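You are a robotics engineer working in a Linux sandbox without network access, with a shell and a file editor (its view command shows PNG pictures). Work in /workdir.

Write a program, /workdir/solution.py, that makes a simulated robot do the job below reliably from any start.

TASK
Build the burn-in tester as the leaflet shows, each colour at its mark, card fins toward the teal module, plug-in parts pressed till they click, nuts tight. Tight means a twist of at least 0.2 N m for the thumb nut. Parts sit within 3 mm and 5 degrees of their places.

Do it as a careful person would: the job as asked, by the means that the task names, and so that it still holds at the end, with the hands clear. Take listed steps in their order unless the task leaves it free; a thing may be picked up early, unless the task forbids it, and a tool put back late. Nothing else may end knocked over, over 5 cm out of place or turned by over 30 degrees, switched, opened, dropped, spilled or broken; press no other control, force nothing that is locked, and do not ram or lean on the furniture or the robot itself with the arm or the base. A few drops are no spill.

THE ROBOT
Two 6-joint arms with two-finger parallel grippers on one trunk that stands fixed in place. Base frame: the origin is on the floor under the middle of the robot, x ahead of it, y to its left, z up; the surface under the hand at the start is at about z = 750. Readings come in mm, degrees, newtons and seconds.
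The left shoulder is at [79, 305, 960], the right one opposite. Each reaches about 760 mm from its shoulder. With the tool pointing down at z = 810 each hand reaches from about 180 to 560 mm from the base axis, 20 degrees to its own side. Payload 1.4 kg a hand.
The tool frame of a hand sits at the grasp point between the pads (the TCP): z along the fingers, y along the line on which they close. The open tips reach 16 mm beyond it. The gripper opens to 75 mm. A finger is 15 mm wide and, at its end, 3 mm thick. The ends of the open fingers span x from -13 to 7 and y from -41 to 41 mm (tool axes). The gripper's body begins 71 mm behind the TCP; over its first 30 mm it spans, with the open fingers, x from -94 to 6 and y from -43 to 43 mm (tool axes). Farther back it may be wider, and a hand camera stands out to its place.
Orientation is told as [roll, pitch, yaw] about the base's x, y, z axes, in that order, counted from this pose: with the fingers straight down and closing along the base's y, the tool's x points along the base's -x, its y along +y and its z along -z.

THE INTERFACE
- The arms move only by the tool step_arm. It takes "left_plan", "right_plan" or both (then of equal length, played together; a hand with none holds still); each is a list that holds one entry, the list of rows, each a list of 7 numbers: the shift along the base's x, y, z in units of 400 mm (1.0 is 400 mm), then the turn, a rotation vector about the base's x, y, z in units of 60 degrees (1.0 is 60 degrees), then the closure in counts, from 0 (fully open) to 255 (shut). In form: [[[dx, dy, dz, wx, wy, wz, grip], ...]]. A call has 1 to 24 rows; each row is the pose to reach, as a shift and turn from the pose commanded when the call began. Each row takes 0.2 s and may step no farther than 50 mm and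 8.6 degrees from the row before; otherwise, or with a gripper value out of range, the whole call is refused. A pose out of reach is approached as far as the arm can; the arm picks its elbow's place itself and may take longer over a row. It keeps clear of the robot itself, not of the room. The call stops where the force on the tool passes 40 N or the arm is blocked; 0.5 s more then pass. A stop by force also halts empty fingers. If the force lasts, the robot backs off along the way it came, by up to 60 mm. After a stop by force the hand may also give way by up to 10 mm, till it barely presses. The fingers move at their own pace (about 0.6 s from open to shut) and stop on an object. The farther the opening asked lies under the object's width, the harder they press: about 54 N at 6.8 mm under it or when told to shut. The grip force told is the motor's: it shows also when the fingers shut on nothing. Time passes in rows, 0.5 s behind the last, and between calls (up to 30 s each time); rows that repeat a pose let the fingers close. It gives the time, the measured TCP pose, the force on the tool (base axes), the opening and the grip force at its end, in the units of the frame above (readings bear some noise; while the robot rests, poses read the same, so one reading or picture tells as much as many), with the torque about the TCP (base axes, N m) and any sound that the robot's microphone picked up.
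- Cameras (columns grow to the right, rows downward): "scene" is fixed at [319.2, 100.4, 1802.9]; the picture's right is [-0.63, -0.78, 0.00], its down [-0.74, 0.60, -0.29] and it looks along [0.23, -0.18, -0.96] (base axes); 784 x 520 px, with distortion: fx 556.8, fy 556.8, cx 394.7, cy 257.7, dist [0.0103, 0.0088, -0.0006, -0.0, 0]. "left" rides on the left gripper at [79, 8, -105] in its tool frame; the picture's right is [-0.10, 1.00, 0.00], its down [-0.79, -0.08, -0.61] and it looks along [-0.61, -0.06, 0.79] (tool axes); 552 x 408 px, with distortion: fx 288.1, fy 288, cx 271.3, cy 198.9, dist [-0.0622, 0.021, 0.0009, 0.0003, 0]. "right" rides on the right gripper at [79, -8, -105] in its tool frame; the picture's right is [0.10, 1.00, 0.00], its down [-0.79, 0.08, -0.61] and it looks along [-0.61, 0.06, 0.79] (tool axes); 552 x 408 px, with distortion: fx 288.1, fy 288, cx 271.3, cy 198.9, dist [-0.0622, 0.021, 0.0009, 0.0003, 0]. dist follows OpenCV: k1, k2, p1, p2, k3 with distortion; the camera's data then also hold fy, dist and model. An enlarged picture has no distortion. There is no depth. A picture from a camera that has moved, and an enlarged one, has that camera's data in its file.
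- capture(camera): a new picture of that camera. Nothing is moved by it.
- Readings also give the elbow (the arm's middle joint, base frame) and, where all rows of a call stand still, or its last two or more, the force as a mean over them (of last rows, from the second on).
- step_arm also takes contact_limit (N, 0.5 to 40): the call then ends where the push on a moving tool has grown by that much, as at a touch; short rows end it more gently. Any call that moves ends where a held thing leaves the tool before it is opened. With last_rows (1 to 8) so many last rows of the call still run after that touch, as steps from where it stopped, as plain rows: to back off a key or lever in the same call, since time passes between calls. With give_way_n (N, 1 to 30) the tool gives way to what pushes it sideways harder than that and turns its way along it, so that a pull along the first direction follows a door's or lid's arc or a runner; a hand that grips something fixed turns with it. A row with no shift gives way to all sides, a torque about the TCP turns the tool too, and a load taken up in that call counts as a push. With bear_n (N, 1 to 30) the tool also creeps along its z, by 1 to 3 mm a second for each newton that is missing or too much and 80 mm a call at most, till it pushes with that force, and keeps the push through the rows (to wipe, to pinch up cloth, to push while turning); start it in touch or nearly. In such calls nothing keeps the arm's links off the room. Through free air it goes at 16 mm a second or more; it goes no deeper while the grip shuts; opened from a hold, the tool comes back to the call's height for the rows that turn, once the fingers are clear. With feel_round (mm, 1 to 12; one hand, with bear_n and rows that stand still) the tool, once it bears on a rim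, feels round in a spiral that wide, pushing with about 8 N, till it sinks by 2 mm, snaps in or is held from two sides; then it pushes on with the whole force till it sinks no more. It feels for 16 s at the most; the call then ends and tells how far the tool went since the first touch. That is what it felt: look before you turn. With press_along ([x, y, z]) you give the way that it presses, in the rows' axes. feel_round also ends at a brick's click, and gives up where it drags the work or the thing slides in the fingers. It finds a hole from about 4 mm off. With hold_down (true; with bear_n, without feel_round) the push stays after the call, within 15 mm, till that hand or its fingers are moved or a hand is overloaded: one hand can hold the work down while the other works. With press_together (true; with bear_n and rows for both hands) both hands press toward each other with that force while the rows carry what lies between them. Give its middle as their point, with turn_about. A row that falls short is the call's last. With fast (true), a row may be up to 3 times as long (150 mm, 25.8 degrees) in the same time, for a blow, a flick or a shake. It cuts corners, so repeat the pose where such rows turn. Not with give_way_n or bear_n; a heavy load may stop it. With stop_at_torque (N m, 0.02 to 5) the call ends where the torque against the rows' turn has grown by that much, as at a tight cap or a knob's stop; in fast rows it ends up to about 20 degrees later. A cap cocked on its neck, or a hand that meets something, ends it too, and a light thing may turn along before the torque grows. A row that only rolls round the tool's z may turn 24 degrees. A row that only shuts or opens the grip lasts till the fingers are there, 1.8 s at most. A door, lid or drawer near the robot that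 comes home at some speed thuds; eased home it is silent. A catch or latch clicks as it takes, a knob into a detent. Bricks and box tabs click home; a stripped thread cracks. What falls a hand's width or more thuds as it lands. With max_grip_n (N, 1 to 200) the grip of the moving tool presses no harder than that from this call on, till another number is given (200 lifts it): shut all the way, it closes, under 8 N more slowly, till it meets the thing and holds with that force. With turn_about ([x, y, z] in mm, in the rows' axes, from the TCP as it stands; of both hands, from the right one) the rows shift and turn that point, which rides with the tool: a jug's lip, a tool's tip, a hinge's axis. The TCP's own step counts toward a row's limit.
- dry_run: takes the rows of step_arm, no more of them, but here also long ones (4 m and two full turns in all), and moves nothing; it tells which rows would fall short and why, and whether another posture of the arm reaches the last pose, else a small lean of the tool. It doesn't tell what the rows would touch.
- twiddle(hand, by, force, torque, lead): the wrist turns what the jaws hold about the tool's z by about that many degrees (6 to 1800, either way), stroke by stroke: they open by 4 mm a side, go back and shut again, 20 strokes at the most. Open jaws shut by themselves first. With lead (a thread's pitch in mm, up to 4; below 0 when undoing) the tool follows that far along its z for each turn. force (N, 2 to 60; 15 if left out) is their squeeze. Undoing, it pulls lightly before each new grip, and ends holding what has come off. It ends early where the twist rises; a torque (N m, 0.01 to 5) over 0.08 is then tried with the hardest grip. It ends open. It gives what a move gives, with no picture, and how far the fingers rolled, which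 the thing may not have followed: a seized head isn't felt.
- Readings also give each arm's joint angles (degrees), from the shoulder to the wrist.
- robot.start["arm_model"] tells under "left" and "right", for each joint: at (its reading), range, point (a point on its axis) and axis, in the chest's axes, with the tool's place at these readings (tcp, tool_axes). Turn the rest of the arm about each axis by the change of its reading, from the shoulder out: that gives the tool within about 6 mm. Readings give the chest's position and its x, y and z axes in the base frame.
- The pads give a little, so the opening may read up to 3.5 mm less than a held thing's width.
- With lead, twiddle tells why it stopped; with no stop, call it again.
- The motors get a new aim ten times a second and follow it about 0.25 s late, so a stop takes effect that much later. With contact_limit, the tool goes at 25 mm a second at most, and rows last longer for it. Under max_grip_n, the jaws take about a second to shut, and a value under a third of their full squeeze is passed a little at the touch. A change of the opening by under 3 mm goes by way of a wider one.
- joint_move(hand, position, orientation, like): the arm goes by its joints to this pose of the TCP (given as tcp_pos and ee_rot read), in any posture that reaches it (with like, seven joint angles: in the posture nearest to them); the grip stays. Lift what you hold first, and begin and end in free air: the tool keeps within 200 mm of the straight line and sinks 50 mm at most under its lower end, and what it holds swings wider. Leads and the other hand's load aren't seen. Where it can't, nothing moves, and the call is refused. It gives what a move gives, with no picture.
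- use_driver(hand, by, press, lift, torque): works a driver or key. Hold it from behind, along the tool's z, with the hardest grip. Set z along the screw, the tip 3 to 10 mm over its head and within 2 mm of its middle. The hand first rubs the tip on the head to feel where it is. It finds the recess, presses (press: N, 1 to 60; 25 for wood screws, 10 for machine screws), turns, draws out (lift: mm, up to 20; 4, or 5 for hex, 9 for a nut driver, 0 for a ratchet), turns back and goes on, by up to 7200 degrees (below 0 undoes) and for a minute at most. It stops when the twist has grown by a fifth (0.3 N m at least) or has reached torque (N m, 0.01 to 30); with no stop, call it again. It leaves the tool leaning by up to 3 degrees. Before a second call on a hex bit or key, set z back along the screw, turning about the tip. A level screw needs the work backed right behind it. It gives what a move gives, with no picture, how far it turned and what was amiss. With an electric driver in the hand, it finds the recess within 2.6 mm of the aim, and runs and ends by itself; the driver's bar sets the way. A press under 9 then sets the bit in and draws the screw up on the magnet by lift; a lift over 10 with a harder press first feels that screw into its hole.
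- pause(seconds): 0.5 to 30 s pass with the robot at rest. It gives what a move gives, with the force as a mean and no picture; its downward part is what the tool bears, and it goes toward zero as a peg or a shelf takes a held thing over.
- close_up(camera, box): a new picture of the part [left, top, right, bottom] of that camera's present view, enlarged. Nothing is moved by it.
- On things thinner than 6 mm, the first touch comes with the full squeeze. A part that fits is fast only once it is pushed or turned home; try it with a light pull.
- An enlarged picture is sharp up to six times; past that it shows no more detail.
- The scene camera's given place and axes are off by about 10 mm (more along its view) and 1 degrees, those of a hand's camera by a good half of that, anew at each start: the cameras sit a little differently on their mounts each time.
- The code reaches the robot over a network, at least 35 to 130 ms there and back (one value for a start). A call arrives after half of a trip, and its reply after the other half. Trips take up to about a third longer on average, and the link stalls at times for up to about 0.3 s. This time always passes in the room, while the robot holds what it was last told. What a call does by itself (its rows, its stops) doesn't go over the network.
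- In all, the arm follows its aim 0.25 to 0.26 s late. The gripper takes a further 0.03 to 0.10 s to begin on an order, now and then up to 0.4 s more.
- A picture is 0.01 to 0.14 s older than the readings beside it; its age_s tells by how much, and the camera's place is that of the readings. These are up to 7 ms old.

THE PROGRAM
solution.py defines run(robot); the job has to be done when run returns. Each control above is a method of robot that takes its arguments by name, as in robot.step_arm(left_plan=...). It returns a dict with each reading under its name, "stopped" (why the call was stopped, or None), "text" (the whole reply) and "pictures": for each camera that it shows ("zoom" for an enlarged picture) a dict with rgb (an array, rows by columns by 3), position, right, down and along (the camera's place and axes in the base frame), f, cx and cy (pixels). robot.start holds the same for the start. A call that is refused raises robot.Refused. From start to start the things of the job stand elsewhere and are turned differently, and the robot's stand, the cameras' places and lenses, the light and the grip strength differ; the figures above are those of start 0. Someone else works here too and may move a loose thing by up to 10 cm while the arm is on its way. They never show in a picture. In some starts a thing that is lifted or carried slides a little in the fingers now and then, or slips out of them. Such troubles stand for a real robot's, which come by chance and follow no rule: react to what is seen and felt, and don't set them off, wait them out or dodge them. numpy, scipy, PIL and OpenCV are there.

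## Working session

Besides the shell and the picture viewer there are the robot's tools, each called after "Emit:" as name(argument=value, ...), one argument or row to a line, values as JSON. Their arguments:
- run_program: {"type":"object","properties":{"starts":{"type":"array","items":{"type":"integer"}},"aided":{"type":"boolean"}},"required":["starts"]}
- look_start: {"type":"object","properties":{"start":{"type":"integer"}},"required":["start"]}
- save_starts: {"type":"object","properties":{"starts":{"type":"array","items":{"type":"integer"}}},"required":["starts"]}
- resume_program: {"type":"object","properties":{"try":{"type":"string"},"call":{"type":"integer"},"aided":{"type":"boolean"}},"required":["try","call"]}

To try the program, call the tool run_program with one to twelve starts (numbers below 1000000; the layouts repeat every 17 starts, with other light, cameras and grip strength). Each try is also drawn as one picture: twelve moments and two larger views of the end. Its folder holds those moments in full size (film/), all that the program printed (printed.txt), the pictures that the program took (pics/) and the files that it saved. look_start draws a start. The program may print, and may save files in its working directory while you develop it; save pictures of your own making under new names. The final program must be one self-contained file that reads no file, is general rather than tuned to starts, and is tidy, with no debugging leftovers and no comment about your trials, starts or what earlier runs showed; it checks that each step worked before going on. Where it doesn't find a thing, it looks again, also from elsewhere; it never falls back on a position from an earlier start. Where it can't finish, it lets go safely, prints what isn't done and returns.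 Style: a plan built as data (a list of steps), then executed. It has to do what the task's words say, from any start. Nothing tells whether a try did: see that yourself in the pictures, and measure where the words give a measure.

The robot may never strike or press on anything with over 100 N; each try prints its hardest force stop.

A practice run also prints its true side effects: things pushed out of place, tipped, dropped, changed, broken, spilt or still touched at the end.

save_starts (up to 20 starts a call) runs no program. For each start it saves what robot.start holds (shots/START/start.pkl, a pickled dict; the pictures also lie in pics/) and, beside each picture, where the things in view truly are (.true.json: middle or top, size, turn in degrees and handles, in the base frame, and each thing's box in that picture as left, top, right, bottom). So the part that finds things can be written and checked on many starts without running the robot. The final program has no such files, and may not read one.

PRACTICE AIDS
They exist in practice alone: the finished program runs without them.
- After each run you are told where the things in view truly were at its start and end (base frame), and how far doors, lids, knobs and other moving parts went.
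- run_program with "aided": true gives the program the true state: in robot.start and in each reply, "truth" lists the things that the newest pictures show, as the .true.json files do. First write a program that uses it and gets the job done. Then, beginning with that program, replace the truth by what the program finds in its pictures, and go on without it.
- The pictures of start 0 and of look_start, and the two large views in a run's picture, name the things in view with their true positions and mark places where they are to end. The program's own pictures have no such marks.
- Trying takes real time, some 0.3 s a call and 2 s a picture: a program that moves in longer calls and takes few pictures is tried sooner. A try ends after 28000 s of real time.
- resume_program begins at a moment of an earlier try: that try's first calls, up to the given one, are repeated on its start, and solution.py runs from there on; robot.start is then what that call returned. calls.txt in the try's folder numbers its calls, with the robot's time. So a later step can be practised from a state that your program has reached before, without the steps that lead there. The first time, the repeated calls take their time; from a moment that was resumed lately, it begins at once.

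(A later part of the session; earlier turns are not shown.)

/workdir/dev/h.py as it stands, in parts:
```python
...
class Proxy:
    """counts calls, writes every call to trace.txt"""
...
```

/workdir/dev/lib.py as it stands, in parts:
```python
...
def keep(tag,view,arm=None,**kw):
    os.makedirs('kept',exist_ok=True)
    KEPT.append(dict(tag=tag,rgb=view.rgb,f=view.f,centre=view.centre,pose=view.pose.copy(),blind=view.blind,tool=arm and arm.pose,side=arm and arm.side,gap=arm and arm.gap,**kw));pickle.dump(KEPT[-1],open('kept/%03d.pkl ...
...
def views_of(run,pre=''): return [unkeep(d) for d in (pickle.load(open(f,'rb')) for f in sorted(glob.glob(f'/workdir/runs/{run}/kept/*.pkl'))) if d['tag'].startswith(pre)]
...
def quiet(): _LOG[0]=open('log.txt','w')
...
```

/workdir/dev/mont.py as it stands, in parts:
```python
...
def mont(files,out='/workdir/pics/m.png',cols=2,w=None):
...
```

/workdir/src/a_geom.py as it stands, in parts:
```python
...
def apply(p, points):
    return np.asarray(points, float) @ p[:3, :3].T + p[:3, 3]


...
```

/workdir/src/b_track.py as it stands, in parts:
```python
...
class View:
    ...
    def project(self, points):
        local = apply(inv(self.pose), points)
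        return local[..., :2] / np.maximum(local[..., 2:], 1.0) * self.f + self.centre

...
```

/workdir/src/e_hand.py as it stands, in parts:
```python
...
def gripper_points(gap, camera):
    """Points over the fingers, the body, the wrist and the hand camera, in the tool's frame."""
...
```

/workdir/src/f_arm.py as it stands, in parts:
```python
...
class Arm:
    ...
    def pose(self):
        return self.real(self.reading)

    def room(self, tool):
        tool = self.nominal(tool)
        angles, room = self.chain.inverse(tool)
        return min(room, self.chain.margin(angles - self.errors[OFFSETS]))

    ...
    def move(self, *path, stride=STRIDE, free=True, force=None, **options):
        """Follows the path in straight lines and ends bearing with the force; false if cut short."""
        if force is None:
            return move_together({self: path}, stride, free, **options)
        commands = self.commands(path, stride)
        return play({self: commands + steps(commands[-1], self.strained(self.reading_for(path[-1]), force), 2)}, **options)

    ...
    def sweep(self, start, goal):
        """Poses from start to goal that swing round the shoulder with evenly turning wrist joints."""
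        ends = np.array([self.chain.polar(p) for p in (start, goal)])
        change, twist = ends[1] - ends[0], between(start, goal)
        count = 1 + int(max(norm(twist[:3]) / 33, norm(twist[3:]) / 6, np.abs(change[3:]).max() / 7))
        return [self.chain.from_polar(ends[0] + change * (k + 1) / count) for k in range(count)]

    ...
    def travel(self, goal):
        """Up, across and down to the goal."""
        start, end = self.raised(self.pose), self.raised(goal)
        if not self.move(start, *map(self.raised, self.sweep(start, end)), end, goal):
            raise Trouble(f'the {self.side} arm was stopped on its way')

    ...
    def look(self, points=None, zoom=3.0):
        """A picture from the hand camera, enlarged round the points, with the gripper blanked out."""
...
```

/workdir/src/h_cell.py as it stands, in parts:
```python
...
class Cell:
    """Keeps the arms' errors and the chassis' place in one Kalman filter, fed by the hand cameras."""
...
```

```bash
cd /workdir
grep -n "==" runs/021_start11/log.txt runs/021_start3/log.txt runs/021_start0/log.txt | cut -c1-140; sed -n 1,25p runs/022_start11/log.txt | cut -c1-200; grep -n -A14 "STEP 20" runs/021_start0/log.txt | cut -c1-200
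```

```text
runs/021_start11/log.txt:57: 201 ==  teal module right 30 12 0.00
runs/021_start3/log.txt:54: 171 ==  teal module right 30 12 0.00
runs/021_start0/log.txt:54: 177 ==  teal module right 30 24 6.00
runs/021_start0/log.txt:72: 217 ==  grey module right 30 24 6.00
runs/021_start0/log.txt:91: 254 ==  relay right 28 12 0.00
runs/021_start0/log.txt:110: 292 ==  relay right 28 18 3.00
runs/021_start0/log.txt:129: 330 ==  fan left 60 35 12.21
runs/021_start0/log.txt:148: 383 ==  fan left 60 40 15.83
runs/021_start0/log.txt:174: 467 ==  orange card left 11.70 30 18.93
runs/021_start0/log.txt:193: 507 ==  white card left 11.70 24 6.00
runs/021_start0/log.txt:213: 551 ==  green card left 11.70 18 3.00
runs/021_start0/log.txt:233: 590 ==  yellow card left 11.70 12 0.00
runs/021_start0/log.txt:252: 626 ==  red card left 11.70 12 12.58
runs/021_start0/log.txt:273: 670 ==  orange fuse right 5.10 12 0.00
runs/021_start0/log.txt:292: 712 ==  purple fuse right 5.10 12 0.00
runs/021_start0/log.txt:319: 772 ==  orange fuse right 5.10 12 0.00
runs/021_start0/log.txt:346: 845 ==  orange fuse right 5.10 12 0.00
runs/021_start0/log.txt:358: 878 ==  orange fuse right 5.10 12 0.00
runs/021_start0/log.txt:370: 920 ==  orange fuse right 5.10 12 0.00
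runs/021_start0/log.txt:388: 965 ==  purple fuse right 5.10 6 3.00
runs/021_start0/log.txt:408:1011 == stage bar right 0 -26 [380.0 -340.0 0.0 0.0 0.0 165.0]
runs/021_start0/log.txt:421:1053 == drag bar right -50
runs/021_start0/log.txt:427:1082 == drag bar right -50
runs/021_start0/log.txt:438:1138 == drag bar right -50
runs/021_start0/log.txt:444:1178 == drag bar right -50
runs/021_start0/log.txt:455:1234 == drag bar right -50
runs/021_start0/log.txt:461:1272 == drag bar right -50
runs/021_start0/log.txt:467:1313 == drag bar right -50
runs/021_start0/log.txt:478:1374 == drag bar right -50
runs/021_start0/log.txt:484:1417 == drag bar right -50
 334 #### STEP 4 fit module 2 of 2
 334 CHECKPOINT 4 81
 334 ==  teal module right 30 12 0.00
 346 inspect teal module right 0.84 112 [-2.5 -3.4 -1.2 -0.1 -0.2 -0.1]
 357  at [0.8 1.7 0.3 -0.0 -0.1 0.1]
 368  gripped [2.2 0.2 2.0 -0.2 -0.2 0.1] 28.90
 386  in hand 0.97 70 [-0.7 0.2 -0.2 -0.0 0.2 0.2]
 387 right chassis 0.89 578 [-0.2 -0.3 -0.4 0.1 0.1 0.1] 0.36
 398  in hand 0.94 67 [0.2 -0.0 -2.0 0.1 0.8 0.1]
 399 right chassis 0.81 395 [0.0 -0.4 -0.8 -0.1 0.0 -0.1] 1.05
 411  settled [0.0 0.0 0.0] [0.2 0.8 9.0 0.2 -0.1 0.1]
 413  down [0.2 -0.4 5.7 -0.0 -0.2 -0.2] [-1.0 -1.4 5.2] 0
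 414  press 9 [0.0 -1.3 4.8 -0.5 -0.2 -0.6] [-0.8 0.0 9.2] 0 
 415  press 15 [-0.1 -1.2 3.8 -0.5 -0.4 -0.6] [-2.2 -0.9 15.6] 0 
 417  press 21 [-0.5 -2.9 2.7 -0.6 -0.3 -0.7] [-2.6 -0.9 18.9] 0 
 419  press 25 [-1.5 -3.0 2.0 -0.8 -0.2 -1.0] [-7.0 -2.1 22.9] 0 
 420  press 29 [-3.7 -3.3 -1.3 -1.1 0.2 -0.7] [-3.8 -2.7 25.9] 0 
 422  press 33 [-6.1 -5.8 -3.2 -1.4 0.6 -0.9] [-5.0 -1.9 26.0] 0 
 424  press 37 [-5.8 -5.7 -4.1 -1.4 0.4 -0.9] [-5.0 -2.2 31.0] 0 
 429  in hand 0.93 66 [0.1 -0.1 -1.7 0.2 1.0 0.2]
 429 right chassis 0.89 391 [-0.1 -1.9 -1.7 -0.1 0.3 -0.3] 8.06
 431  settled [-0.4 -0.4 0.0] [-1.1 -0.4 8.7 -0.0 0.0 -0.0]
 432  down [0.4 0.9 5.2 0.1 0.0 -0.0] [-1.3 -1.0 5.8] 0
 433  press 9 [-0.4 -0.3 4.8 -0.3 0.4 -0.1] [-3.8 -1.2 7.0] 0 
 434  press 15 [-0.8 0.1 4.0 -0.3 0.3 0.0] [-2.4 -0.4 13.4] 0 
406:1010 #### STEP 20 fit bar 1 of 1
407-1010 CHECKPOINT 20 536
408-1011 == stage bar right 0 -26 [380.0 -340.0 0.0 0.0 0.0 165.0]
409-1017 inspect bar right 0.83 217 [-0.4 1.1 0.3 -0.3 -0.6 0.0]
410-1019  at [-0.6 -0.7 1.2 -0.0 0.2 -0.1]
411-1021  gripped [-0.1 0.1 2.2 0.0 -0.2 0.0] 22.40
412-1025 TROUBLE fit bar 1 of 1 the right arm was stopped on its way
413-1036   locate chassis 0.61 0.72 0.84 441 [397.0 -72.7 -1.1 -0.3 0.1 -1.9]
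414-1040   locate card rack 1.03 0.94 0.66 167 [465.1 168.8 7.0 -0.1 -0.8 -0.7]
415-1042   locate fan tray 1.02 0.98 1.00 228 [608.3 242.3 -4.3 0.5 -1.1 34.0]
416-1045   locate fuse strip 1.00 0.99 1.00 284 [454.7 -322.9 -1.3 -0.2 0.2 -19.2]
417-1047   locate bar rest 0.97 0.97 0.95 162 [688.6 -337.9 -0.0 0.0 -0.1 6.5]
418-1049   locate bar 0.63 0.85 0.86 266 [734.4 -331.3 -0.0 0.0 -0.2 6.0]
419-1051   locate nut 0.99 0.95 0.89 88 [760.7 -103.8 -0.4 0.0 -0.0 -0.0]
420-1052   locate nut 0.93 0.95 0.90 89 [735.0 -213.0 -0.2 -0.0 -0.0 -0.0]
```

```bash
cd /workdir; cut -c1-260 runs/022_start11/trace.txt | sed -n 8,34p; cat solution.py; ls runs/022_start11 runs/022_start11/film
```

```text
89 step_arm {'right_plan': '2 rows to [-3.7, -1.0, 1.9, -0.0, 0.4, -0.1, 98.6]'} -> t129.0 [567.5, -264.8, 776.4] [1.8, -15.1, 6.1] F[-12.5, -0.7, 1.2] T[-0.07, -0.04, 0.07] g46.4/0.1 
90 step_arm {'right_plan': '1 rows to [2.5, -0.7, -1.9, -0.4, -0.4, 0.5, 98.6]'} -> t129.8 [570.1, -264.5, 776.1] [1.5, -15.5, 6.5] F[-3.2, 0.5, 0.2] T[0.01, 0.01, 0.01] g46.4/0.0 
91 step_arm {'right_plan': '1 rows to [0.0, 0.0, 0.0, 0.0, 0.0, 0.0, 255.0]', 'max_grip_n': 200} -> t131.2 [571.3, -264.8, 776.4] [1.4, -15.5, 6.5] F[1.2, 0.2, 1.3] T[0.01, 0.02, -0.01] g28.9/57.6 
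92 step_arm {'right_plan': '5 rows to [1.4, -0.1, 34.8, -0.1, -0.3, 0.0, 255.0]'} -> t132.8 [568.0, -265.9, 799.6] [1.5, -14.6, 6.4] F[-0.2, 0.4, -1.0] T[-0.02, 0.0, 0.01] g28.9/57.9 
93 step_arm {'right_plan': '14 rows to [-241.1, 135.3, 91.5, 1.4, 1.7, -6.5, 255.0]'} -> t136.3 [328.7, -129.4, 899.1] [2.7, -13.6, 0.0] F[1.3, 0.3, -0.8] T[0.0, 0.03, 0.01] g28.9/57.5 
94 close_up {'camera': 'right', 'box': [45, 0, 505, 340]} -> 
95 step_arm {'right_plan': '5 rows to [16.3, -2.2, -82.4, 0.1, 0.5, 0.5, 255.0]'} -> t138.5 [345.2, -131.8, 819.9] [2.9, -13.9, 0.1] F[1.7, 0.7, 2.1] T[-0.05, 0.03, 0.04] g28.9/58.0 
96 step_arm {'right_plan': '2 rows to [0.6, 1.7, -13.8, -0.1, -0.1, 0.3, 255.0]'} -> t139.4 [346.3, -130.7, 805.0] [2.9, -14.0, 0.6] F[0.3, 0.4, 0.9] T[-0.03, 0.05, -0.01] g28.9/58.2 
97 close_up {'camera': 'right', 'box': [151, 61, 402, 247]} -> 
98 step_arm {'right_plan': '2 rows to [1.9, -0.0, -6.3, -0.2, -0.7, -0.8, 255.0]'} -> t141.0 [348.3, -130.2, 798.2] [2.6, -14.3, 0.2] F[0.0, 0.1, 3.1] T[-0.02, 0.08, 0.06] g28.9/57.4 
99 step_arm {'right_plan': '1 rows to [-0.3, 0.5, -2.3, 0.5, 0.0, -0.0, 255.0]'} -> t141.8 [348.8, -130.8, 796.2] [2.9, -14.4, -0.4] F[3.0, 1.6, -0.4] T[-0.08, 0.02, -0.04] g28.9/58.0 
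100 step_arm {'right_plan': '2 rows to [-0.4, 1.1, 3.3, -0.0, -0.1, 0.9, 255.0]'} -> t142.8 [348.9, -130.4, 798.0] [3.0, -14.6, 0.3] F[-0.5, 0.2, 0.7] T[-0.03, 0.02, -0.03] g28.9/58.0 
101 step_arm {'right_plan': '1 rows to [-0.5, -0.3, -2.5, -0.2, -0.0, -0.6, 255.0]'} -> t143.5 [347.0, -130.7, 795.8] [2.7, -14.4, 0.1] F[-4.6, -3.6, 0.3] T[0.07, -0.03, 0.07] g28.9/57.5 
102 step_arm {'right_plan': '2 rows to [1.2, 0.7, 3.7, 0.4, -0.0, 0.2, 255.0]'} -> t144.6 [348.3, -130.5, 799.2] [3.0, -14.6, 0.2] F[-5.5, -2.3, 0.2] T[0.04, -0.08, 0.04] g28.9/58.1 
103 step_arm {'right_plan': '1 rows to [-0.7, 0.3, -3.3, -0.2, 0.0, -0.2, 255.0]'} -> t145.4 [348.3, -129.3, 796.8] [3.1, -14.6, 0.2] F[-4.2, -2.6, 1.5] T[-0.02, -0.01, -0.01] g28.9/58.3 
104 step_arm {'right_plan': '4 rows to [0.4, -0.2, -8.9, -0.3, -0.1, -0.1, 255.0]'} -> t146.7 [348.5, -129.6, 793.5] [2.9, -14.7, -0.1] F[-1.0, -1.4, 5.2] T[0.1, -0.18, 0.01] g28.9/58.1 
105 step_arm {'right_plan': '3 rows to [-18.0, -11.8, -10.1, -2.6, 3.7, -0.2, 255.0]'} -> t147.9 [348.3, -130.3, 792.5] [2.4, -14.7, -0.4] F[-0.8, 0.0, 9.2] T[0.2, -0.41, -0.03] g28.9/58.2 
106 step_arm {'right_plan': '3 rows to [-12.5, -7.8, -9.5, -1.7, 2.6, 0.0, 255.0]'} -> t149.1 [348.1, -130.1, 791.5] [2.4, -14.9, -0.4] F[-2.2, -0.9, 15.6] T[0.38, -0.92, -0.01] g28.9/58.1 
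107 step_arm {'right_plan': '3 rows to [-12.7, -8.0, -8.6, -1.7, 2.6, 0.1, 255.0]'} -> t150.2 [347.8, -131.8, 790.4] [2.3, -14.8, -0.5] F[-2.6, -0.9, 18.9] T[0.47, -1.16, 0.03] g28.9/58.5 
108 close_up {'camera': 'right', 'box': [129, 108, 413, 317]} -> 
109 step_arm {'right_plan': '3 rows to [-8.6, -5.4, -5.3, -1.1, 1.7, 0.0, 255.0]'} -> t151.5 [346.8, -131.8, 789.6] [2.1, -14.7, -0.7] F[-7.0, -2.1, 22.9] T[0.6, -1.42, -0.12] g28.9/57.8 
110 step_arm {'right_plan': '3 rows to [-8.7, -5.4, -4.9, -1.1, 1.7, 0.0, 255.0]'} -> t152.6 [344.7, -132.0, 786.2] [1.8, -14.3, -0.4] F[-3.8, -2.7, 25.9] T[0.71, -1.35, -0.03] g28.9/58.3 
111 step_arm {'right_plan': '3 rows to [-8.8, -5.5, -4.5, -1.1, 1.7, 0.1, 255.0]'} -> t153.8 [342.6, -134.4, 784.2] [1.5, -13.9, -0.5] F[-5.0, -1.9, 26.0] T[0.68, -1.54, -0.03] g28.9/57.9 
112 close_up {'camera': 'right', 'box': [129, 108, 413, 317]} -> 
113 step_arm {'right_plan': '3 rows to [-8.9, -5.5, -4.1, -1.1, 1.7, 0.1, 255.0]'} -> t155.0 [342.8, -134.3, 783.3] [1.5, -14.1, -0.5] F[-5.0, -2.2, 31.0] T[0.93, -2.08, -0.03] g28.9/57.8 
114 step_arm {'right_plan': '3 rows to [74.5, 45.0, 45.2, 9.5, -15.5, -0.9, 255.0]'} -> t156.2 [348.9, -129.2, 792.2] [2.4, -15.8, -0.7] F[-4.7, -2.6, 2.6] T[0.13, -0.37, 0.07] g28.9/58.0 
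115 step_arm {'right_plan': '2 rows to [7.5, 5.9, 21.0, 1.0, -2.0, 0.0, 255.0]'} -> t157.1 [349.0, -128.9, 800.4] [2.2, -15.7, -0.8] F[0.5, 0.0, -2.2] T[0.0, -0.06, 0.03] g28.9/58.0 
import sys;sys.path.insert(0,'/workdir/dev')
from h import *
import lib
def plug_in(cell, arm, seat):
    clicks = arm.clicks
    lower(cell, arm, seat)
    start = arm.pose
    for force in (9, 15, 21, 25, 29, 33, 37):
        ok=arm.push(-Z * force, start)
        log(' press',force, offset_from(cell, arm, seat), arm.force, arm.clicks - clicks,say(arm))
        if force in(21,33): keep('p%d'%force,arm.look(apply(arm.pose,CUBE*35),4),arm,bodies=[cell.chassis.body,(arm.held.shape,arm.pose@arm.in_hand)])
        if arm.clicks > clicks or not ok: break
    arm.relax()
    cell.loosen_chassis(1.0, 0.3)
    N[0]+=1
    if N[0]>4: raise SystemExit
    return arm.clicks > clicks
N=[0]
lib.plug_in=plug_in
def run(robot):
    quiet()
    try: go(restore(robot,'021_start11','4'),4,8)
    except SystemExit: pass
runs/022_start11:
calls.txt
ck_4.pkl
film
film.png
kept
log.txt
pics
printed.txt
solution.py
trace.txt

runs/022_start11/film:
00_0s.png
01_16s.png
02_30s.png
03_52s.png
04_69s.png
05_87s.png
06_105s.png
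07_125s.png
08_149s.png
09_175s.png
10_195s.png
11_224s.png
```

```bash
cd /workdir; cat > solution.py <<'E'
import sys;sys.path.insert(0,'/workdir/dev')
from h import *
def run(robot):
    quiet();c=Cell(Proxy(robot));L,R=c.arms['left'],c.arms['right']
    R.travel(pose((400,-60,950),aim(30,0)))
    g=pose((330,120,960),aim(-65,45));log(L.room(g));L.travel(g)
    for yaw,op in ((25,75),(25,30),(-65,30),(-65,75),(115,30),(70,30)):
        R.opening=op;R.move(*R.sweep(R.pose,pose((400,-60,950),aim(yaw,0))))
        v=L.look(apply(R.pose@pose((-30,0,-60)),CUBE*75),3)
        keep('side',v,R)
E
```

```text
(no output)
```

Emit:
run_program(
  starts=[11],
)

```text
start 11: the program ran to its end; ended at 25 s after 15 calls; force stops 0; side effects: none; picture: runs/023_start11/film.png
truly, at the start (base frame, mm): retaining bar middle [655.0, -404.0, 766.0], turned -81.0 degrees; fan cartridge middle [691.0, 224.0, 784.0], turned -110.0 degrees; fan cartridge middle [658.0, 134.0, 784.0], turned -110.0 degrees; plug-in relay middle [579.0, -401.0, 767.0], turned -77.0 degrees; plug-in relay middle [522.0, -491.0, 767.0], turned -99.0 degrees; power module middle [645.0, -278.0, 763.0], turned -88.0 degrees; network module middle [568.0, -265.0, 763.0], turned -83.0 degrees; red computer card middle [495.0, 191.0, 786.0], turned -106.0 degrees; yellow computer card middle [477.0, 129.0, 786.0], turned -106.0 degrees; green computer card middle [512.0, 253.0, 786.0], turned -106.0 degrees; white computer card middle [486.0, 160.0, 786.0], turned -106.0 degrees; orange computer card middle [503.0, 222.0, 786.0], turned -106.0 degrees; purple blade fuse middle [435.0, -200.0, 764.0], turned -89.0 degrees; orange blade fuse middle [435.0, -164.0, 764.0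], turned -89.0 degrees; orange blade fuse middle [435.0, -236.0, 764.0], turned -89.0 degrees; purple blade fuse middle [436.0, -308.0, 764.0], turned -89.0 degrees
truly, at the end (base frame, mm): retaining bar middle [655.0, -404.0, 766.0], turned -81.0 degrees; fan cartridge middle [691.0, 224.0, 784.0], turned -110.0 degrees; fan cartridge middle [658.0, 134.0, 784.0], turned -110.0 degrees; plug-in relay middle [579.0, -401.0, 767.0], turned -77.0 degrees; power module middle [645.0, -278.0, 763.0], turned -88.0 degrees; network module middle [568.0, -265.0, 763.0], turned -83.0 degrees; red computer card middle [495.0, 191.0, 786.0], turned -106.0 degrees; yellow computer card middle [477.0, 129.0, 786.0], turned -106.0 degrees; green computer card middle [512.0, 253.0, 786.0], turned -106.0 degrees; white computer card middle [486.0, 160.0, 786.0], turned -106.0 degrees; orange computer card middle [503.0, 222.0, 786.0], turned -106.0 degrees; purple blade fuse middle [435.0, -200.0, 764.0], turned -89.0 degrees; orange blade fuse middle [435.0, -164.0, 764.0], turned -89.0 degrees; orange blade fuse middle [435.0, -236.0, 764.0], turned -89.0 degrees; purple blade fuse middle [436.0, -308.0, 764.0], turned -89.0 degrees; orange blade fuse middle [436.0, -272.0, 764.0], turned -89.0 degrees
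```

```bash
cd /workdir; cat > /tmp/a.py <<'E'
import sys;sys.path.insert(0,'/workdir/dev')
from h import *
ims=[]
for v in views_of('023_start11'):
    im=(255*(v.rgb/255.)**.6).astype(np.uint8)[...,::-1].copy()
    ims.append(cv2.rotate(im,cv2.ROTATE_180))
mont(ims,cols=3,w=552)
E
python3 /tmp/a.py
```

```text
(no output)
```

View /workdir/pics/m.png

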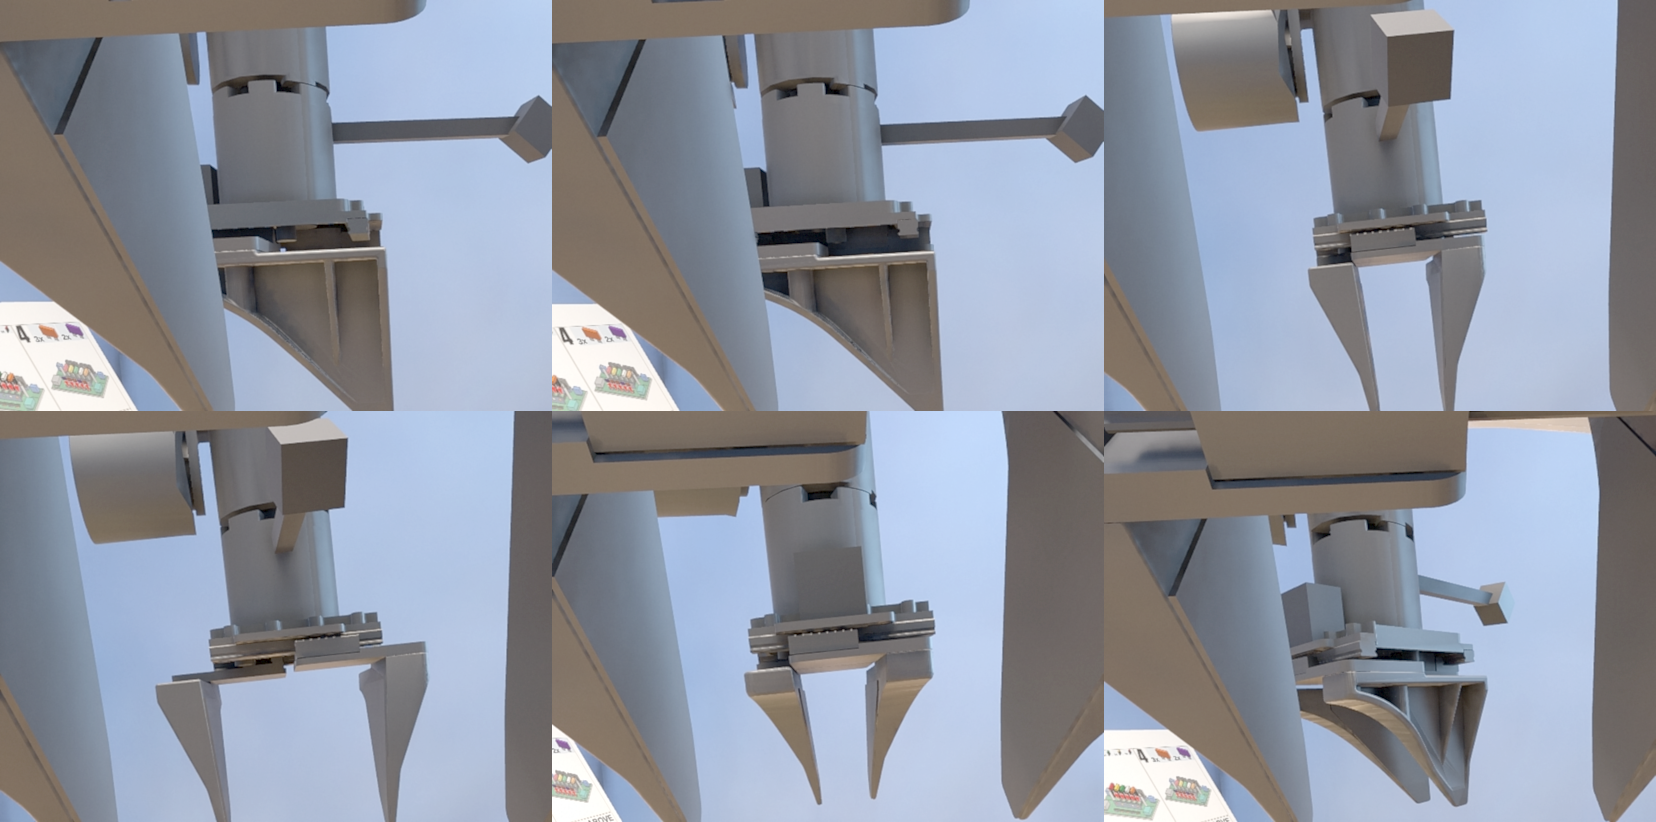

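```bash
cd /workdir; cat > /tmp/a.py <<'E'
import sys;sys.path.insert(0,'/workdir/dev')
from h import *
from scipy.optimize import least_squares
V=views_of('023_start11');ims=[]
for k in (1,5,4,3):
    v=V[k];S=2
    im=cv2.resize((255*(v.rgb/255.)**.6).astype(np.uint8)[...,::-1].copy(),None,fx=S,fy=S,interpolation=cv2.INTER_CUBIC)
    T=v.d['tool'];g=v.d['gap'];print(apply(inv(T),v.pose[:3,3]),v.f)
    for p in apply(T,gripper_points(g,np.eye(4))[:-112]):
        q=v.project(p)*S;cv2.circle(im,tuple(q.astype(int)),1,(0,0,255),-1)
    ims.append(cv2.rotate(im,cv2.ROTATE_180))
mont(ims,cols=2,w=900)
E
python3 /tmp/a.py
```

```text
[-12.49 321.02 -30.2 ] 600.3
[-239.4   213.88  -26.15] 479.6
[-323.2   -20.37  -30.2 ] 513.9
[321.74  18.72 -26.57] 659.8
```

View /workdir/pics/m.png

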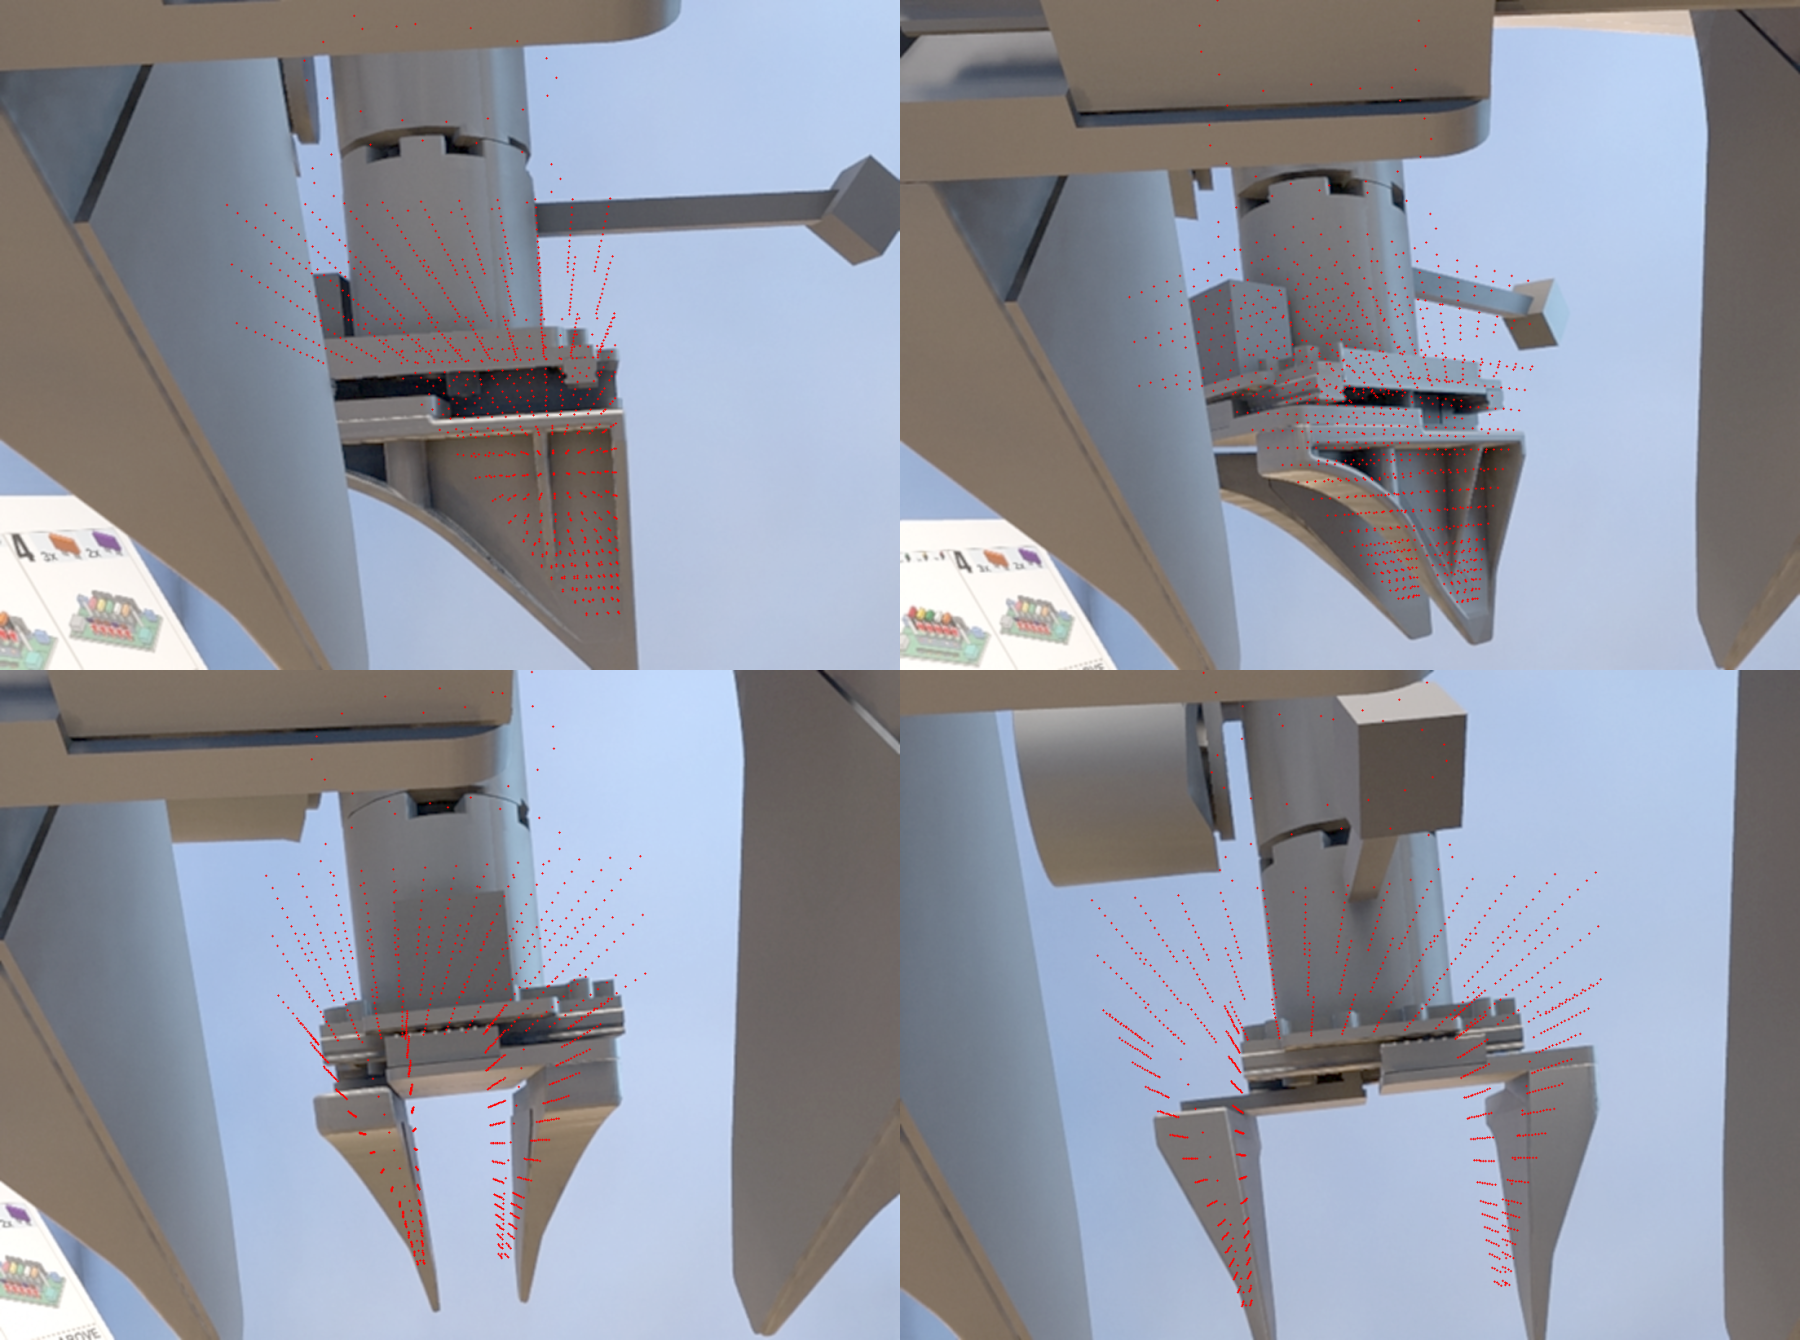

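```bash
cd /workdir
awk '$1>=536 && $1<=552' runs/021_start0/trace.txt | cut -c1-330; sed -n 316,372p runs/021_start0/log.txt | grep -v locate | cut -c1-150
```

```text
536 close_up {'camera': 'right', 'box': [149, 33, 400, 218]} -> 
537 step_arm {'right_plan': '21 rows to [321.1, -326.9, -23.4, -10.0, -28.2, 5.4, 149.6]'} -> t731.9 [666.6, -346.0, 827.2] [-28.7, -1.2, 94.5] F[2.5, -0.6, 0.7] T[0.02, 0.09, 0.03] g31.4/0.0 
538 close_up {'camera': 'right', 'box': [97, 0, 473, 277]} -> 
539 step_arm {'right_plan': '3 rows to [12.7, 8.1, -18.2, 0.9, -0.2, 0.2, 149.6]'} -> t733.3 [679.5, -339.9, 808.7] [-28.9, -1.7, 94.7] F[-7.6, 0.7, -0.3] T[-0.01, -0.06, -0.01] g31.4/0.0 
540 step_arm {'right_plan': '2 rows to [3.2, -3.6, -9.6, -0.3, 0.2, -0.3, 149.6]'} -> t734.4 [683.5, -340.2, 799.7] [-28.7, -1.6, 94.8] F[8.4, -0.1, -0.8] T[0.03, 0.04, 0.06] g31.4/0.0 
541 step_arm {'right_plan': '3 rows to [7.2, 0.2, -19.0, -0.2, 0.2, -0.3, 149.6]'} -> t735.6 [690.7, -341.1, 781.9] [-28.5, -1.6, 94.5] F[-15.8, 0.3, 1.6] T[0.01, -0.08, 0.03] g31.4/0.5 
542 step_arm {'right_plan': '2 rows to [-0.3, 1.2, 3.4, 0.0, -0.4, 0.2, 149.6]'} -> t736.6 [689.3, -341.1, 782.1] [-28.5, -1.6, 94.6] F[5.3, 0.4, 0.8] T[0.05, 0.06, 0.03] g31.4/0.3 
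543 step_arm {'right_plan': '1 rows to [0.9, 1.1, -2.8, -0.0, 0.2, -0.0, 149.6]'} -> t737.5 [690.3, -340.6, 782.6] [-28.7, -1.6, 94.6] F[-4.6, 0.1, 1.3] T[0.01, 0.03, 0.02] g31.4/0.0 
544 step_arm {'right_plan': '1 rows to [0.0, 0.0, 0.0, 0.0, 0.0, 0.0, 255.0]', 'max_grip_n': 200} -> t738.5 [691.2, -340.3, 782.9] [-28.9, -1.6, 94.6] F[1.8, 0.4, 0.9] T[0.04, 0.1, 0.01] g22.4/53.8 
545 step_arm {'right_plan': '4 rows to [2.4, -0.1, 36.6, 0.0, -0.9, 0.0, 255.0]'} -> t739.9 [686.5, -340.9, 799.8] [-27.4, -1.6, 94.5] F[6.4, -0.4, -3.9] T[-0.03, -0.08, 0.0] g22.4/54.1 
546 step_arm {'right_plan': '24 rows to [-122.6, -6.3, 105.1, 29.6, 10.3, -72.4, 255.0]'} -> t742.0 [673.2, -340.5, 893.2] [-29.3, -5.2, 86.5] F[1.2, 0.7, 0.8] T[0.04, 0.03, -0.02] g0.0/38.0 stopped in row 7 (right hand): the held thing left the tool; the commanded pose is now the measured one
547 step_arm {'left_plan': '3 rows to [0.3, 0.1, -0.2, 0.0, -0.1, -0.0, 191.4]'} -> t743.2 [206.7, 402.7, 955.9] [0.4, -2.8, 12.7] F[-0.1, 0.3, 0.5] T[0.0, 0.05, -0.01] g19.2/0.0 
548 step_arm {'right_plan': '3 rows to [0.5, -0.9, -0.7, 0.1, 0.0, -0.1, 255.0]'} -> t744.4 [674.3, -341.8, 895.2] [-29.5, -5.2, 86.4] F[-6.5, -0.4, -1.2] T[-0.01, -0.04, -0.04] g0.0/38.1 
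549 step_arm {'right_plan': '1 rows to [0.0, 0.0, 0.0, 0.0, 0.0, 0.0, 221.0]'} -> t745.4 [674.7, -341.4, 892.4] [-29.6, -5.2, 86.4] F[2.4, 0.0, 1.2] T[0.0, 0.0, 0.0] g10.1/0.1 
550 step_arm {'right_plan': '5 rows to [-25.2, -3.9, 49.3, 0.1, -0.1, 0.0, 221.0]'} -> t747.0 [650.0, -344.9, 938.8] [-29.2, -5.1, 86.2] F[13.2, 0.4, 2.7] T[0.0, 0.03, -0.11] g10.1/0.1 
551 step_arm {'right_plan': '20 rows to [-441.2, -15.7, 14.9, 24.7, 22.5, -95.1, 221.0]'} -> t751.7 [208.4, -362.2, 955.7] [0.1, -2.5, -12.3] F[2.1, 0.2, 0.9] T[0.02, -0.03, 0.03] g10.1/0.0 
552 capture {'camera': 'scene'} -> 
 772  RESULT [('purple blade fuse', [345.0, -96.0, 773.0], -92.0, 0)] [336.0 -94.2 773.5]
 772 #### STEP 17 fit fuse 3 of 5
 772 CHECKPOINT 17 417
 772 ==  orange fuse right 5.10 12 0.00
 775 inspect orange fuse right 1.00 92 [0.9 1.0 -0.6 0.7 0.3 0.7]
 778  at [0.3 -0.1 0.0 0.1 -0.0 -0.1]
 779  gripped [0.4 0.1 0.5 0.2 -0.1 0.0] 4.40
 785  in hand 1.00 39 [-1.1 0.1 -2.0 -0.0 0.1 0.1]
 785 right chassis 0.81 264 [-0.3 -0.8 -1.0 0.1 0.2 0.0] 1.65
 791  in hand 0.65 24 [-1.3 0.2 -1.4 0.2 0.1 0.3]
 792   loose 0.64 23 [-0.4 0.2 -2.3 -0.3 1.6 0.1]
 792 right chassis 0.75 311 [0.4 -1.3 -0.5 0.2 0.1 -0.1] 3.55
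 804  settled [0.0 0.0 0.0] [-0.3 -0.4 10.8 0.1 -0.0 -0.1]
 807  down [-0.2 -0.6 4.0 0.1 0.1 0.1] [-1.3 -1.0 3.0] 6
 809  press [-1.2 -0.8 3.0 0.0 0.2 0.3] [0.5 1.1 9.3] 0
 811  press [-1.8 -1.8 1.9 -0.1 0.4 0.4] [-2.7 -0.9 13.8] 0
 814  press [-3.1 -2.6 1.2 -0.3 0.6 0.6] [-0.3 0.0 20.3] 0
 820  in hand 0.84 27 [-1.1 0.3 -1.7 0.5 0.1 0.4]
 820   loose 0.76 25 [1.1 0.1 -5.3 0.3 0.5 0.2]
 821 right chassis 0.73 328 [-1.0 1.0 -0.3 0.1 0.0 0.2] 1.78
 830  settled [0.4 0.8 0.0] [-0.6 0.6 10.1 0.0 0.2 0.0]
 833  down [0.1 0.7 4.0 0.1 -0.0 -0.0] [1.0 0.9 3.5] 6
 835  press [-0.3 0.1 1.2 -0.2 -0.0 0.1] [0.1 1.3 6.0] 0
 838  press [-0.7 -0.3 -1.8 -0.2 -0.0 0.2] [2.2 1.2 13.7] 1
 841  hops 1
 845 right chassis 0.75 284 [0.4 1.5 -2.3 0.3 -0.3 -0.2] 13.84
 845  SEATED orange fuse 0.93 [-0.7 0.0 1.1 1.7 2.3 0.2]
 845  RESULT [('orange blade fuse', [346.0, -70.0, 775.0], -91.0, 0)] [336.6 -67.7 773.5]
 845 #### STEP 18 fit fuse 2 of 5
 845 CHECKPOINT 18 456
 845 ==  orange fuse right 5.10 12 0.00
 849 inspect orange fuse right 1.00 92 [-0.3 0.2 -0.1 -0.2 1.3 0.4]
 852  at [0.5 -0.4 0.0 -0.0 -0.2 0.1]
 853  gripped [0.1 -0.2 -0.5 0.2 -0.1 -0.1] 7.00
 853 TROUBLE fit fuse 2 of 5 the fingers missed the orange fuse
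 878 ==  orange fuse right 5.10 12 0.00
 884 inspect orange fuse right 0.95 87 [-1.5 3.7 -0.1 -0.1 1.5 0.4]
 887  at [0.1 0.5 0.6 -0.0 -0.0 0.2]
 888  gripped [0.3 -0.3 -0.2 -0.1 -0.3 0.2] 6.80
 888 TROUBLE fit fuse 2 of 5 the fingers missed the orange fuse
 920 ==  orange fuse right 5.10 12 0.00
 924 inspect orange fuse right 0.99 67 [-1.6 3.4 0.4 -0.1 0.5 -0.0]
 926  at [0.3 0.6 0.1 -0.0 0.1 -0.1]
```

```bash
cd /workdir; grep -E "==|gripped|in hand|loose|SEATED|RESULT" runs/021_start0/log.txt | sed -n 1,112p | cut -c5-125 | sed 's/RESULT \[(.*, \(\[.*\]\), \(.*\))\]/R \1 \2/'
```

```text
 ==  teal module right 30 24 6.00
  gripped [-0.6 -0.3 -0.2 0.0 -0.2 0.0] 29.10
  in hand 0.92 72 [0.1 -0.0 -0.7 0.4 1.0 0.6]
  in hand 1.00 55 [1.0 0.0 -3.5 0.0 -0.7 0.2]
  SEATED teal module 0.99 [-0.0 -0.1 0.8 -0.5 1.8 -0.0]
  R [356.0, -176.0, 776.0] -92.0, 1 [347.5 -176.2 776.4]
 ==  grey module right 30 24 6.00
  gripped [2.0 1.3 1.5 -0.2 -0.5 0.2] 29.10
  in hand 0.91 60 [0.3 -0.1 -0.7 0.2 1.2 -0.4]
  in hand 1.00 58 [0.7 -0.2 -2.5 0.2 0.0 -0.3]
  SEATED grey module 0.94 [0.1 0.0 0.6 0.6 1.2 0.1]
  R [362.0, 36.0, 776.0] -92.0, 0 [353.7 36.4 776.4]
 ==  relay right 28 12 0.00
  gripped [2.0 -0.3 1.7 0.0 -0.3 -0.1] 27.20
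  in hand 1.00 88 [-2.6 -0.2 1.4 0.3 -0.9 -0.3]
  in hand 0.67 58 [-2.4 0.0 1.6 0.4 0.1 -0.3]
   loose 0.78 68 [-2.6 -0.1 1.9 0.4 0.3 -0.4]
  SEATED relay 0.95 [0.4 -0.0 0.5 0.1 -1.2 -0.2]
  R [459.0, -179.0, 780.0] -92.0, 0 [450.0 -180.0 780.4]
 ==  relay right 28 18 3.00
  gripped [1.8 0.3 1.8 -0.1 -0.4 0.0] 27.00
  in hand 1.00 88 [-0.0 0.1 -1.3 -0.1 0.8 -0.1]
  in hand 0.68 59 [0.5 -0.1 -1.7 -0.2 1.5 -0.1]
   loose 0.68 59 [0.5 0.0 -1.4 -0.2 1.8 -0.1]
  SEATED relay 1.00 [0.7 0.0 0.7 0.1 -3.3 0.0]
  R [465.0, 32.0, 780.0] -92.0, 2 [456.8 32.4 780.4]
 ==  fan left 60 35 12.21
  gripped [0.9 0.2 0.1 0.0 0.2 -0.2] 59.10
  in hand 1.00 136 [-1.5 0.0 0.5 0.1 -0.5 0.1]
  in hand 1.00 84 [-1.5 0.1 0.5 0.1 -0.7 0.1]
  SEATED fan 0.98 [0.1 0.0 0.1 -0.1 -0.5 0.2]
  R [474.0, -110.0, 793.0] -91.0, 0 [465.3 -110.7 793.6]
 ==  fan left 60 40 15.83
  gripped [1.7 0.1 1.3 -0.0 -0.2 -0.1] 59.10
  in hand 0.99 96 [0.5 0.7 -0.2 -0.4 -0.1 0.5]
  in hand 1.00 100 [0.4 0.7 -0.3 -0.6 -0.3 0.4]
  in hand 1.00 100 [0.4 0.7 -0.3 -0.6 -0.3 0.4]
  SEATED fan 1.00 [0.2 -1.4 0.3 -0.0 -0.2 0.2]
  R [476.0, -38.0, 793.0] -92.0, 0 [467.2 -37.3 793.6]
 ==  orange card left 11.70 30 18.93
  gripped [0.7 1.3 0.3 -0.0 -0.1 -0.1] 11.20
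  in hand 0.89 68 [0.0 1.4 0.4 -1.0 0.0 0.7]
  in hand 0.87 72 [0.0 1.3 0.2 -0.9 0.2 0.8]
  SEATED orange card 0.86 [-0.0 0.6 0.8 0.1 -0.4 0.1]
  R [414.0, -124.0, 797.0] -92.0, 1 [404.7 -125.0 797.0]
 ==  white card left 11.70 24 6.00
  gripped [0.9 0.5 0.6 0.2 -0.1 0.0] 11.20
  in hand 0.80 65 [-0.5 1.7 1.0 -1.2 0.4 0.9]
   loose 0.86 70 [-0.5 1.7 1.1 -1.2 0.4 0.9]
  in hand 0.96 80 [-0.4 1.6 0.3 -1.1 0.2 0.9]
  SEATED white card 0.89 [-0.1 0.4 0.2 -0.2 0.7 0.1]
  R [415.0, -98.0, 797.0] -92.0, 0 [405.6 -98.8 797.0]
 ==  green card left 11.70 18 3.00
  gripped [-1.2 -0.1 -1.2 0.0 0.0 -0.2] 11.20
  in hand 0.84 71 [-0.1 1.0 -0.2 -0.8 -0.1 0.5]
   loose 0.82 70 [-0.1 1.0 -0.2 -0.8 -0.1 0.5]
  in hand 0.90 73 [-0.6 1.0 0.5 -0.8 -0.1 0.5]
  SEATED green card 0.83 [-0.0 0.3 -0.2 -0.4 0.5 -0.1]
  R [416.0, -72.0, 797.0] -92.0, 0 [406.7 -73.0 797.0]
 ==  yellow card left 11.70 12 0.00
  gripped [0.2 1.2 0.3 0.1 0.2 0.1] 11.20
  in hand 0.88 82 [-0.4 -0.6 -0.6 0.7 -0.1 -0.1]
  in hand 0.88 75 [-1.0 -0.6 -0.0 0.6 -0.4 0.1]
  SEATED yellow card 0.92 [0.1 0.2 -0.1 -0.3 0.1 0.2]
  R [417.0, -46.0, 797.0] -92.0, 1 [407.5 -46.8 797.0]
 ==  red card left 11.70 12 12.58
  gripped [-1.1 1.4 -0.1 0.5 0.0 0.1] 11.20
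  in hand 0.73 66 [-0.7 1.6 -0.2 -1.6 -0.3 2.7]
   loose 0.68 62 [-0.9 1.7 -0.1 -1.7 -0.4 2.6]
  in hand 0.88 76 [-0.6 0.8 -0.2 -0.7 -0.1 0.4]
  SEATED red card 0.88 [0.1 0.3 -0.5 -0.2 0.5 0.1]
  R [418.0, -20.0, 797.0] -92.0, 0 [408.5 -20.7 797.0]
 ==  orange fuse right 5.10 12 0.00
  gripped [0.3 0.7 0.1 -0.1 -0.1 0.3] 4.40
  in hand 0.95 41 [-0.4 0.0 0.1 0.1 0.0 0.1]
  in hand 0.82 36 [-0.1 0.1 -0.3 -0.3 0.0 -0.0]
   loose 0.82 36 [-0.0 0.1 -0.4 -0.3 0.1 -0.0]
  SEATED orange fuse 0.84 [-0.8 -0.0 0.6 0.6 1.4 -0.3]
  R [345.0, -122.0, 773.0] -92.0, 0 [335.2 -121.7 773.5]
 ==  purple fuse right 5.10 12 0.00
  gripped [0.1 0.6 -1.0 -0.1 0.5 -0.0] 4.40
  in hand 0.89 34 [-0.1 0.2 -0.3 -0.4 0.1 0.1]
  in hand 0.68 27 [0.5 0.1 -1.2 -0.2 0.2 -0.0]
   loose 0.77 30 [2.6 -0.1 -3.5 -0.2 3.8 -0.1]
  in hand 0.65 26 [0.3 0.1 -0.7 -0.0 0.3 0.1]
   loose 0.65 26 [0.6 0.0 -1.1 0.0 0.9 0.1]
  SEATED purple fuse 0.70 [-0.2 0.1 0.2 1.4 0.4 0.1]
  R [345.0, -96.0, 773.0] -92.0, 0 [336.0 -94.2 773.5]
 ==  orange fuse right 5.10 12 0.00
  gripped [0.4 0.1 0.5 0.2 -0.1 0.0] 4.40
  in hand 1.00 39 [-1.1 0.1 -2.0 -0.0 0.1 0.1]
  in hand 0.65 24 [-1.3 0.2 -1.4 0.2 0.1 0.3]
   loose 0.64 23 [-0.4 0.2 -2.3 -0.3 1.6 0.1]
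  in hand 0.84 27 [-1.1 0.3 -1.7 0.5 0.1 0.4]
   loose 0.76 25 [1.1 0.1 -5.3 0.3 0.5 0.2]
  SEATED orange fuse 0.93 [-0.7 0.0 1.1 1.7 2.3 0.2]
  R [346.0, -70.0, 775.0] -91.0, 0 [336.6 -67.7 773.5]
 ==  orange fuse right 5.10 12 0.00
  gripped [0.1 -0.2 -0.5 0.2 -0.1 -0.1] 7.00
 ==  orange fuse right 5.10 12 0.00
  gripped [0.3 -0.3 -0.2 -0.1 -0.3 0.2] 6.80
 ==  orange fuse right 5.10 12 0.00
  gripped [0.8 0.8 0.8 0.1 0.0 -0.1] 4.40
  in hand 0.96 45 [-0.4 0.2 -1.0 -0.4 -0.0 0.0]
  in hand 0.92 36 [-0.4 0.3 -0.8 0.9 -0.3 0.4]
  SEATED orange fuse 0.98 [-1.1 -0.0 1.1 2.1 2.0 0.0]
  RESULT [] [338.4 -43.3 773.5]
 ==  purple fuse right 5.10 6 3.00
  gripped [-1.0 -0.3 -1.1 -0.0 0.3 -0.2] 4.40
  in hand 0.57 20 [-0.6 0.1 -0.9 -0.1 0.0 -0.0]
   loose 1.00 19 [0.9 -0.0 -2.3 -0.0 2.9 -0.1]
  in hand 0.79 27 [-0.1 0.1 0.2 0.4 -0.4 0.2]
```

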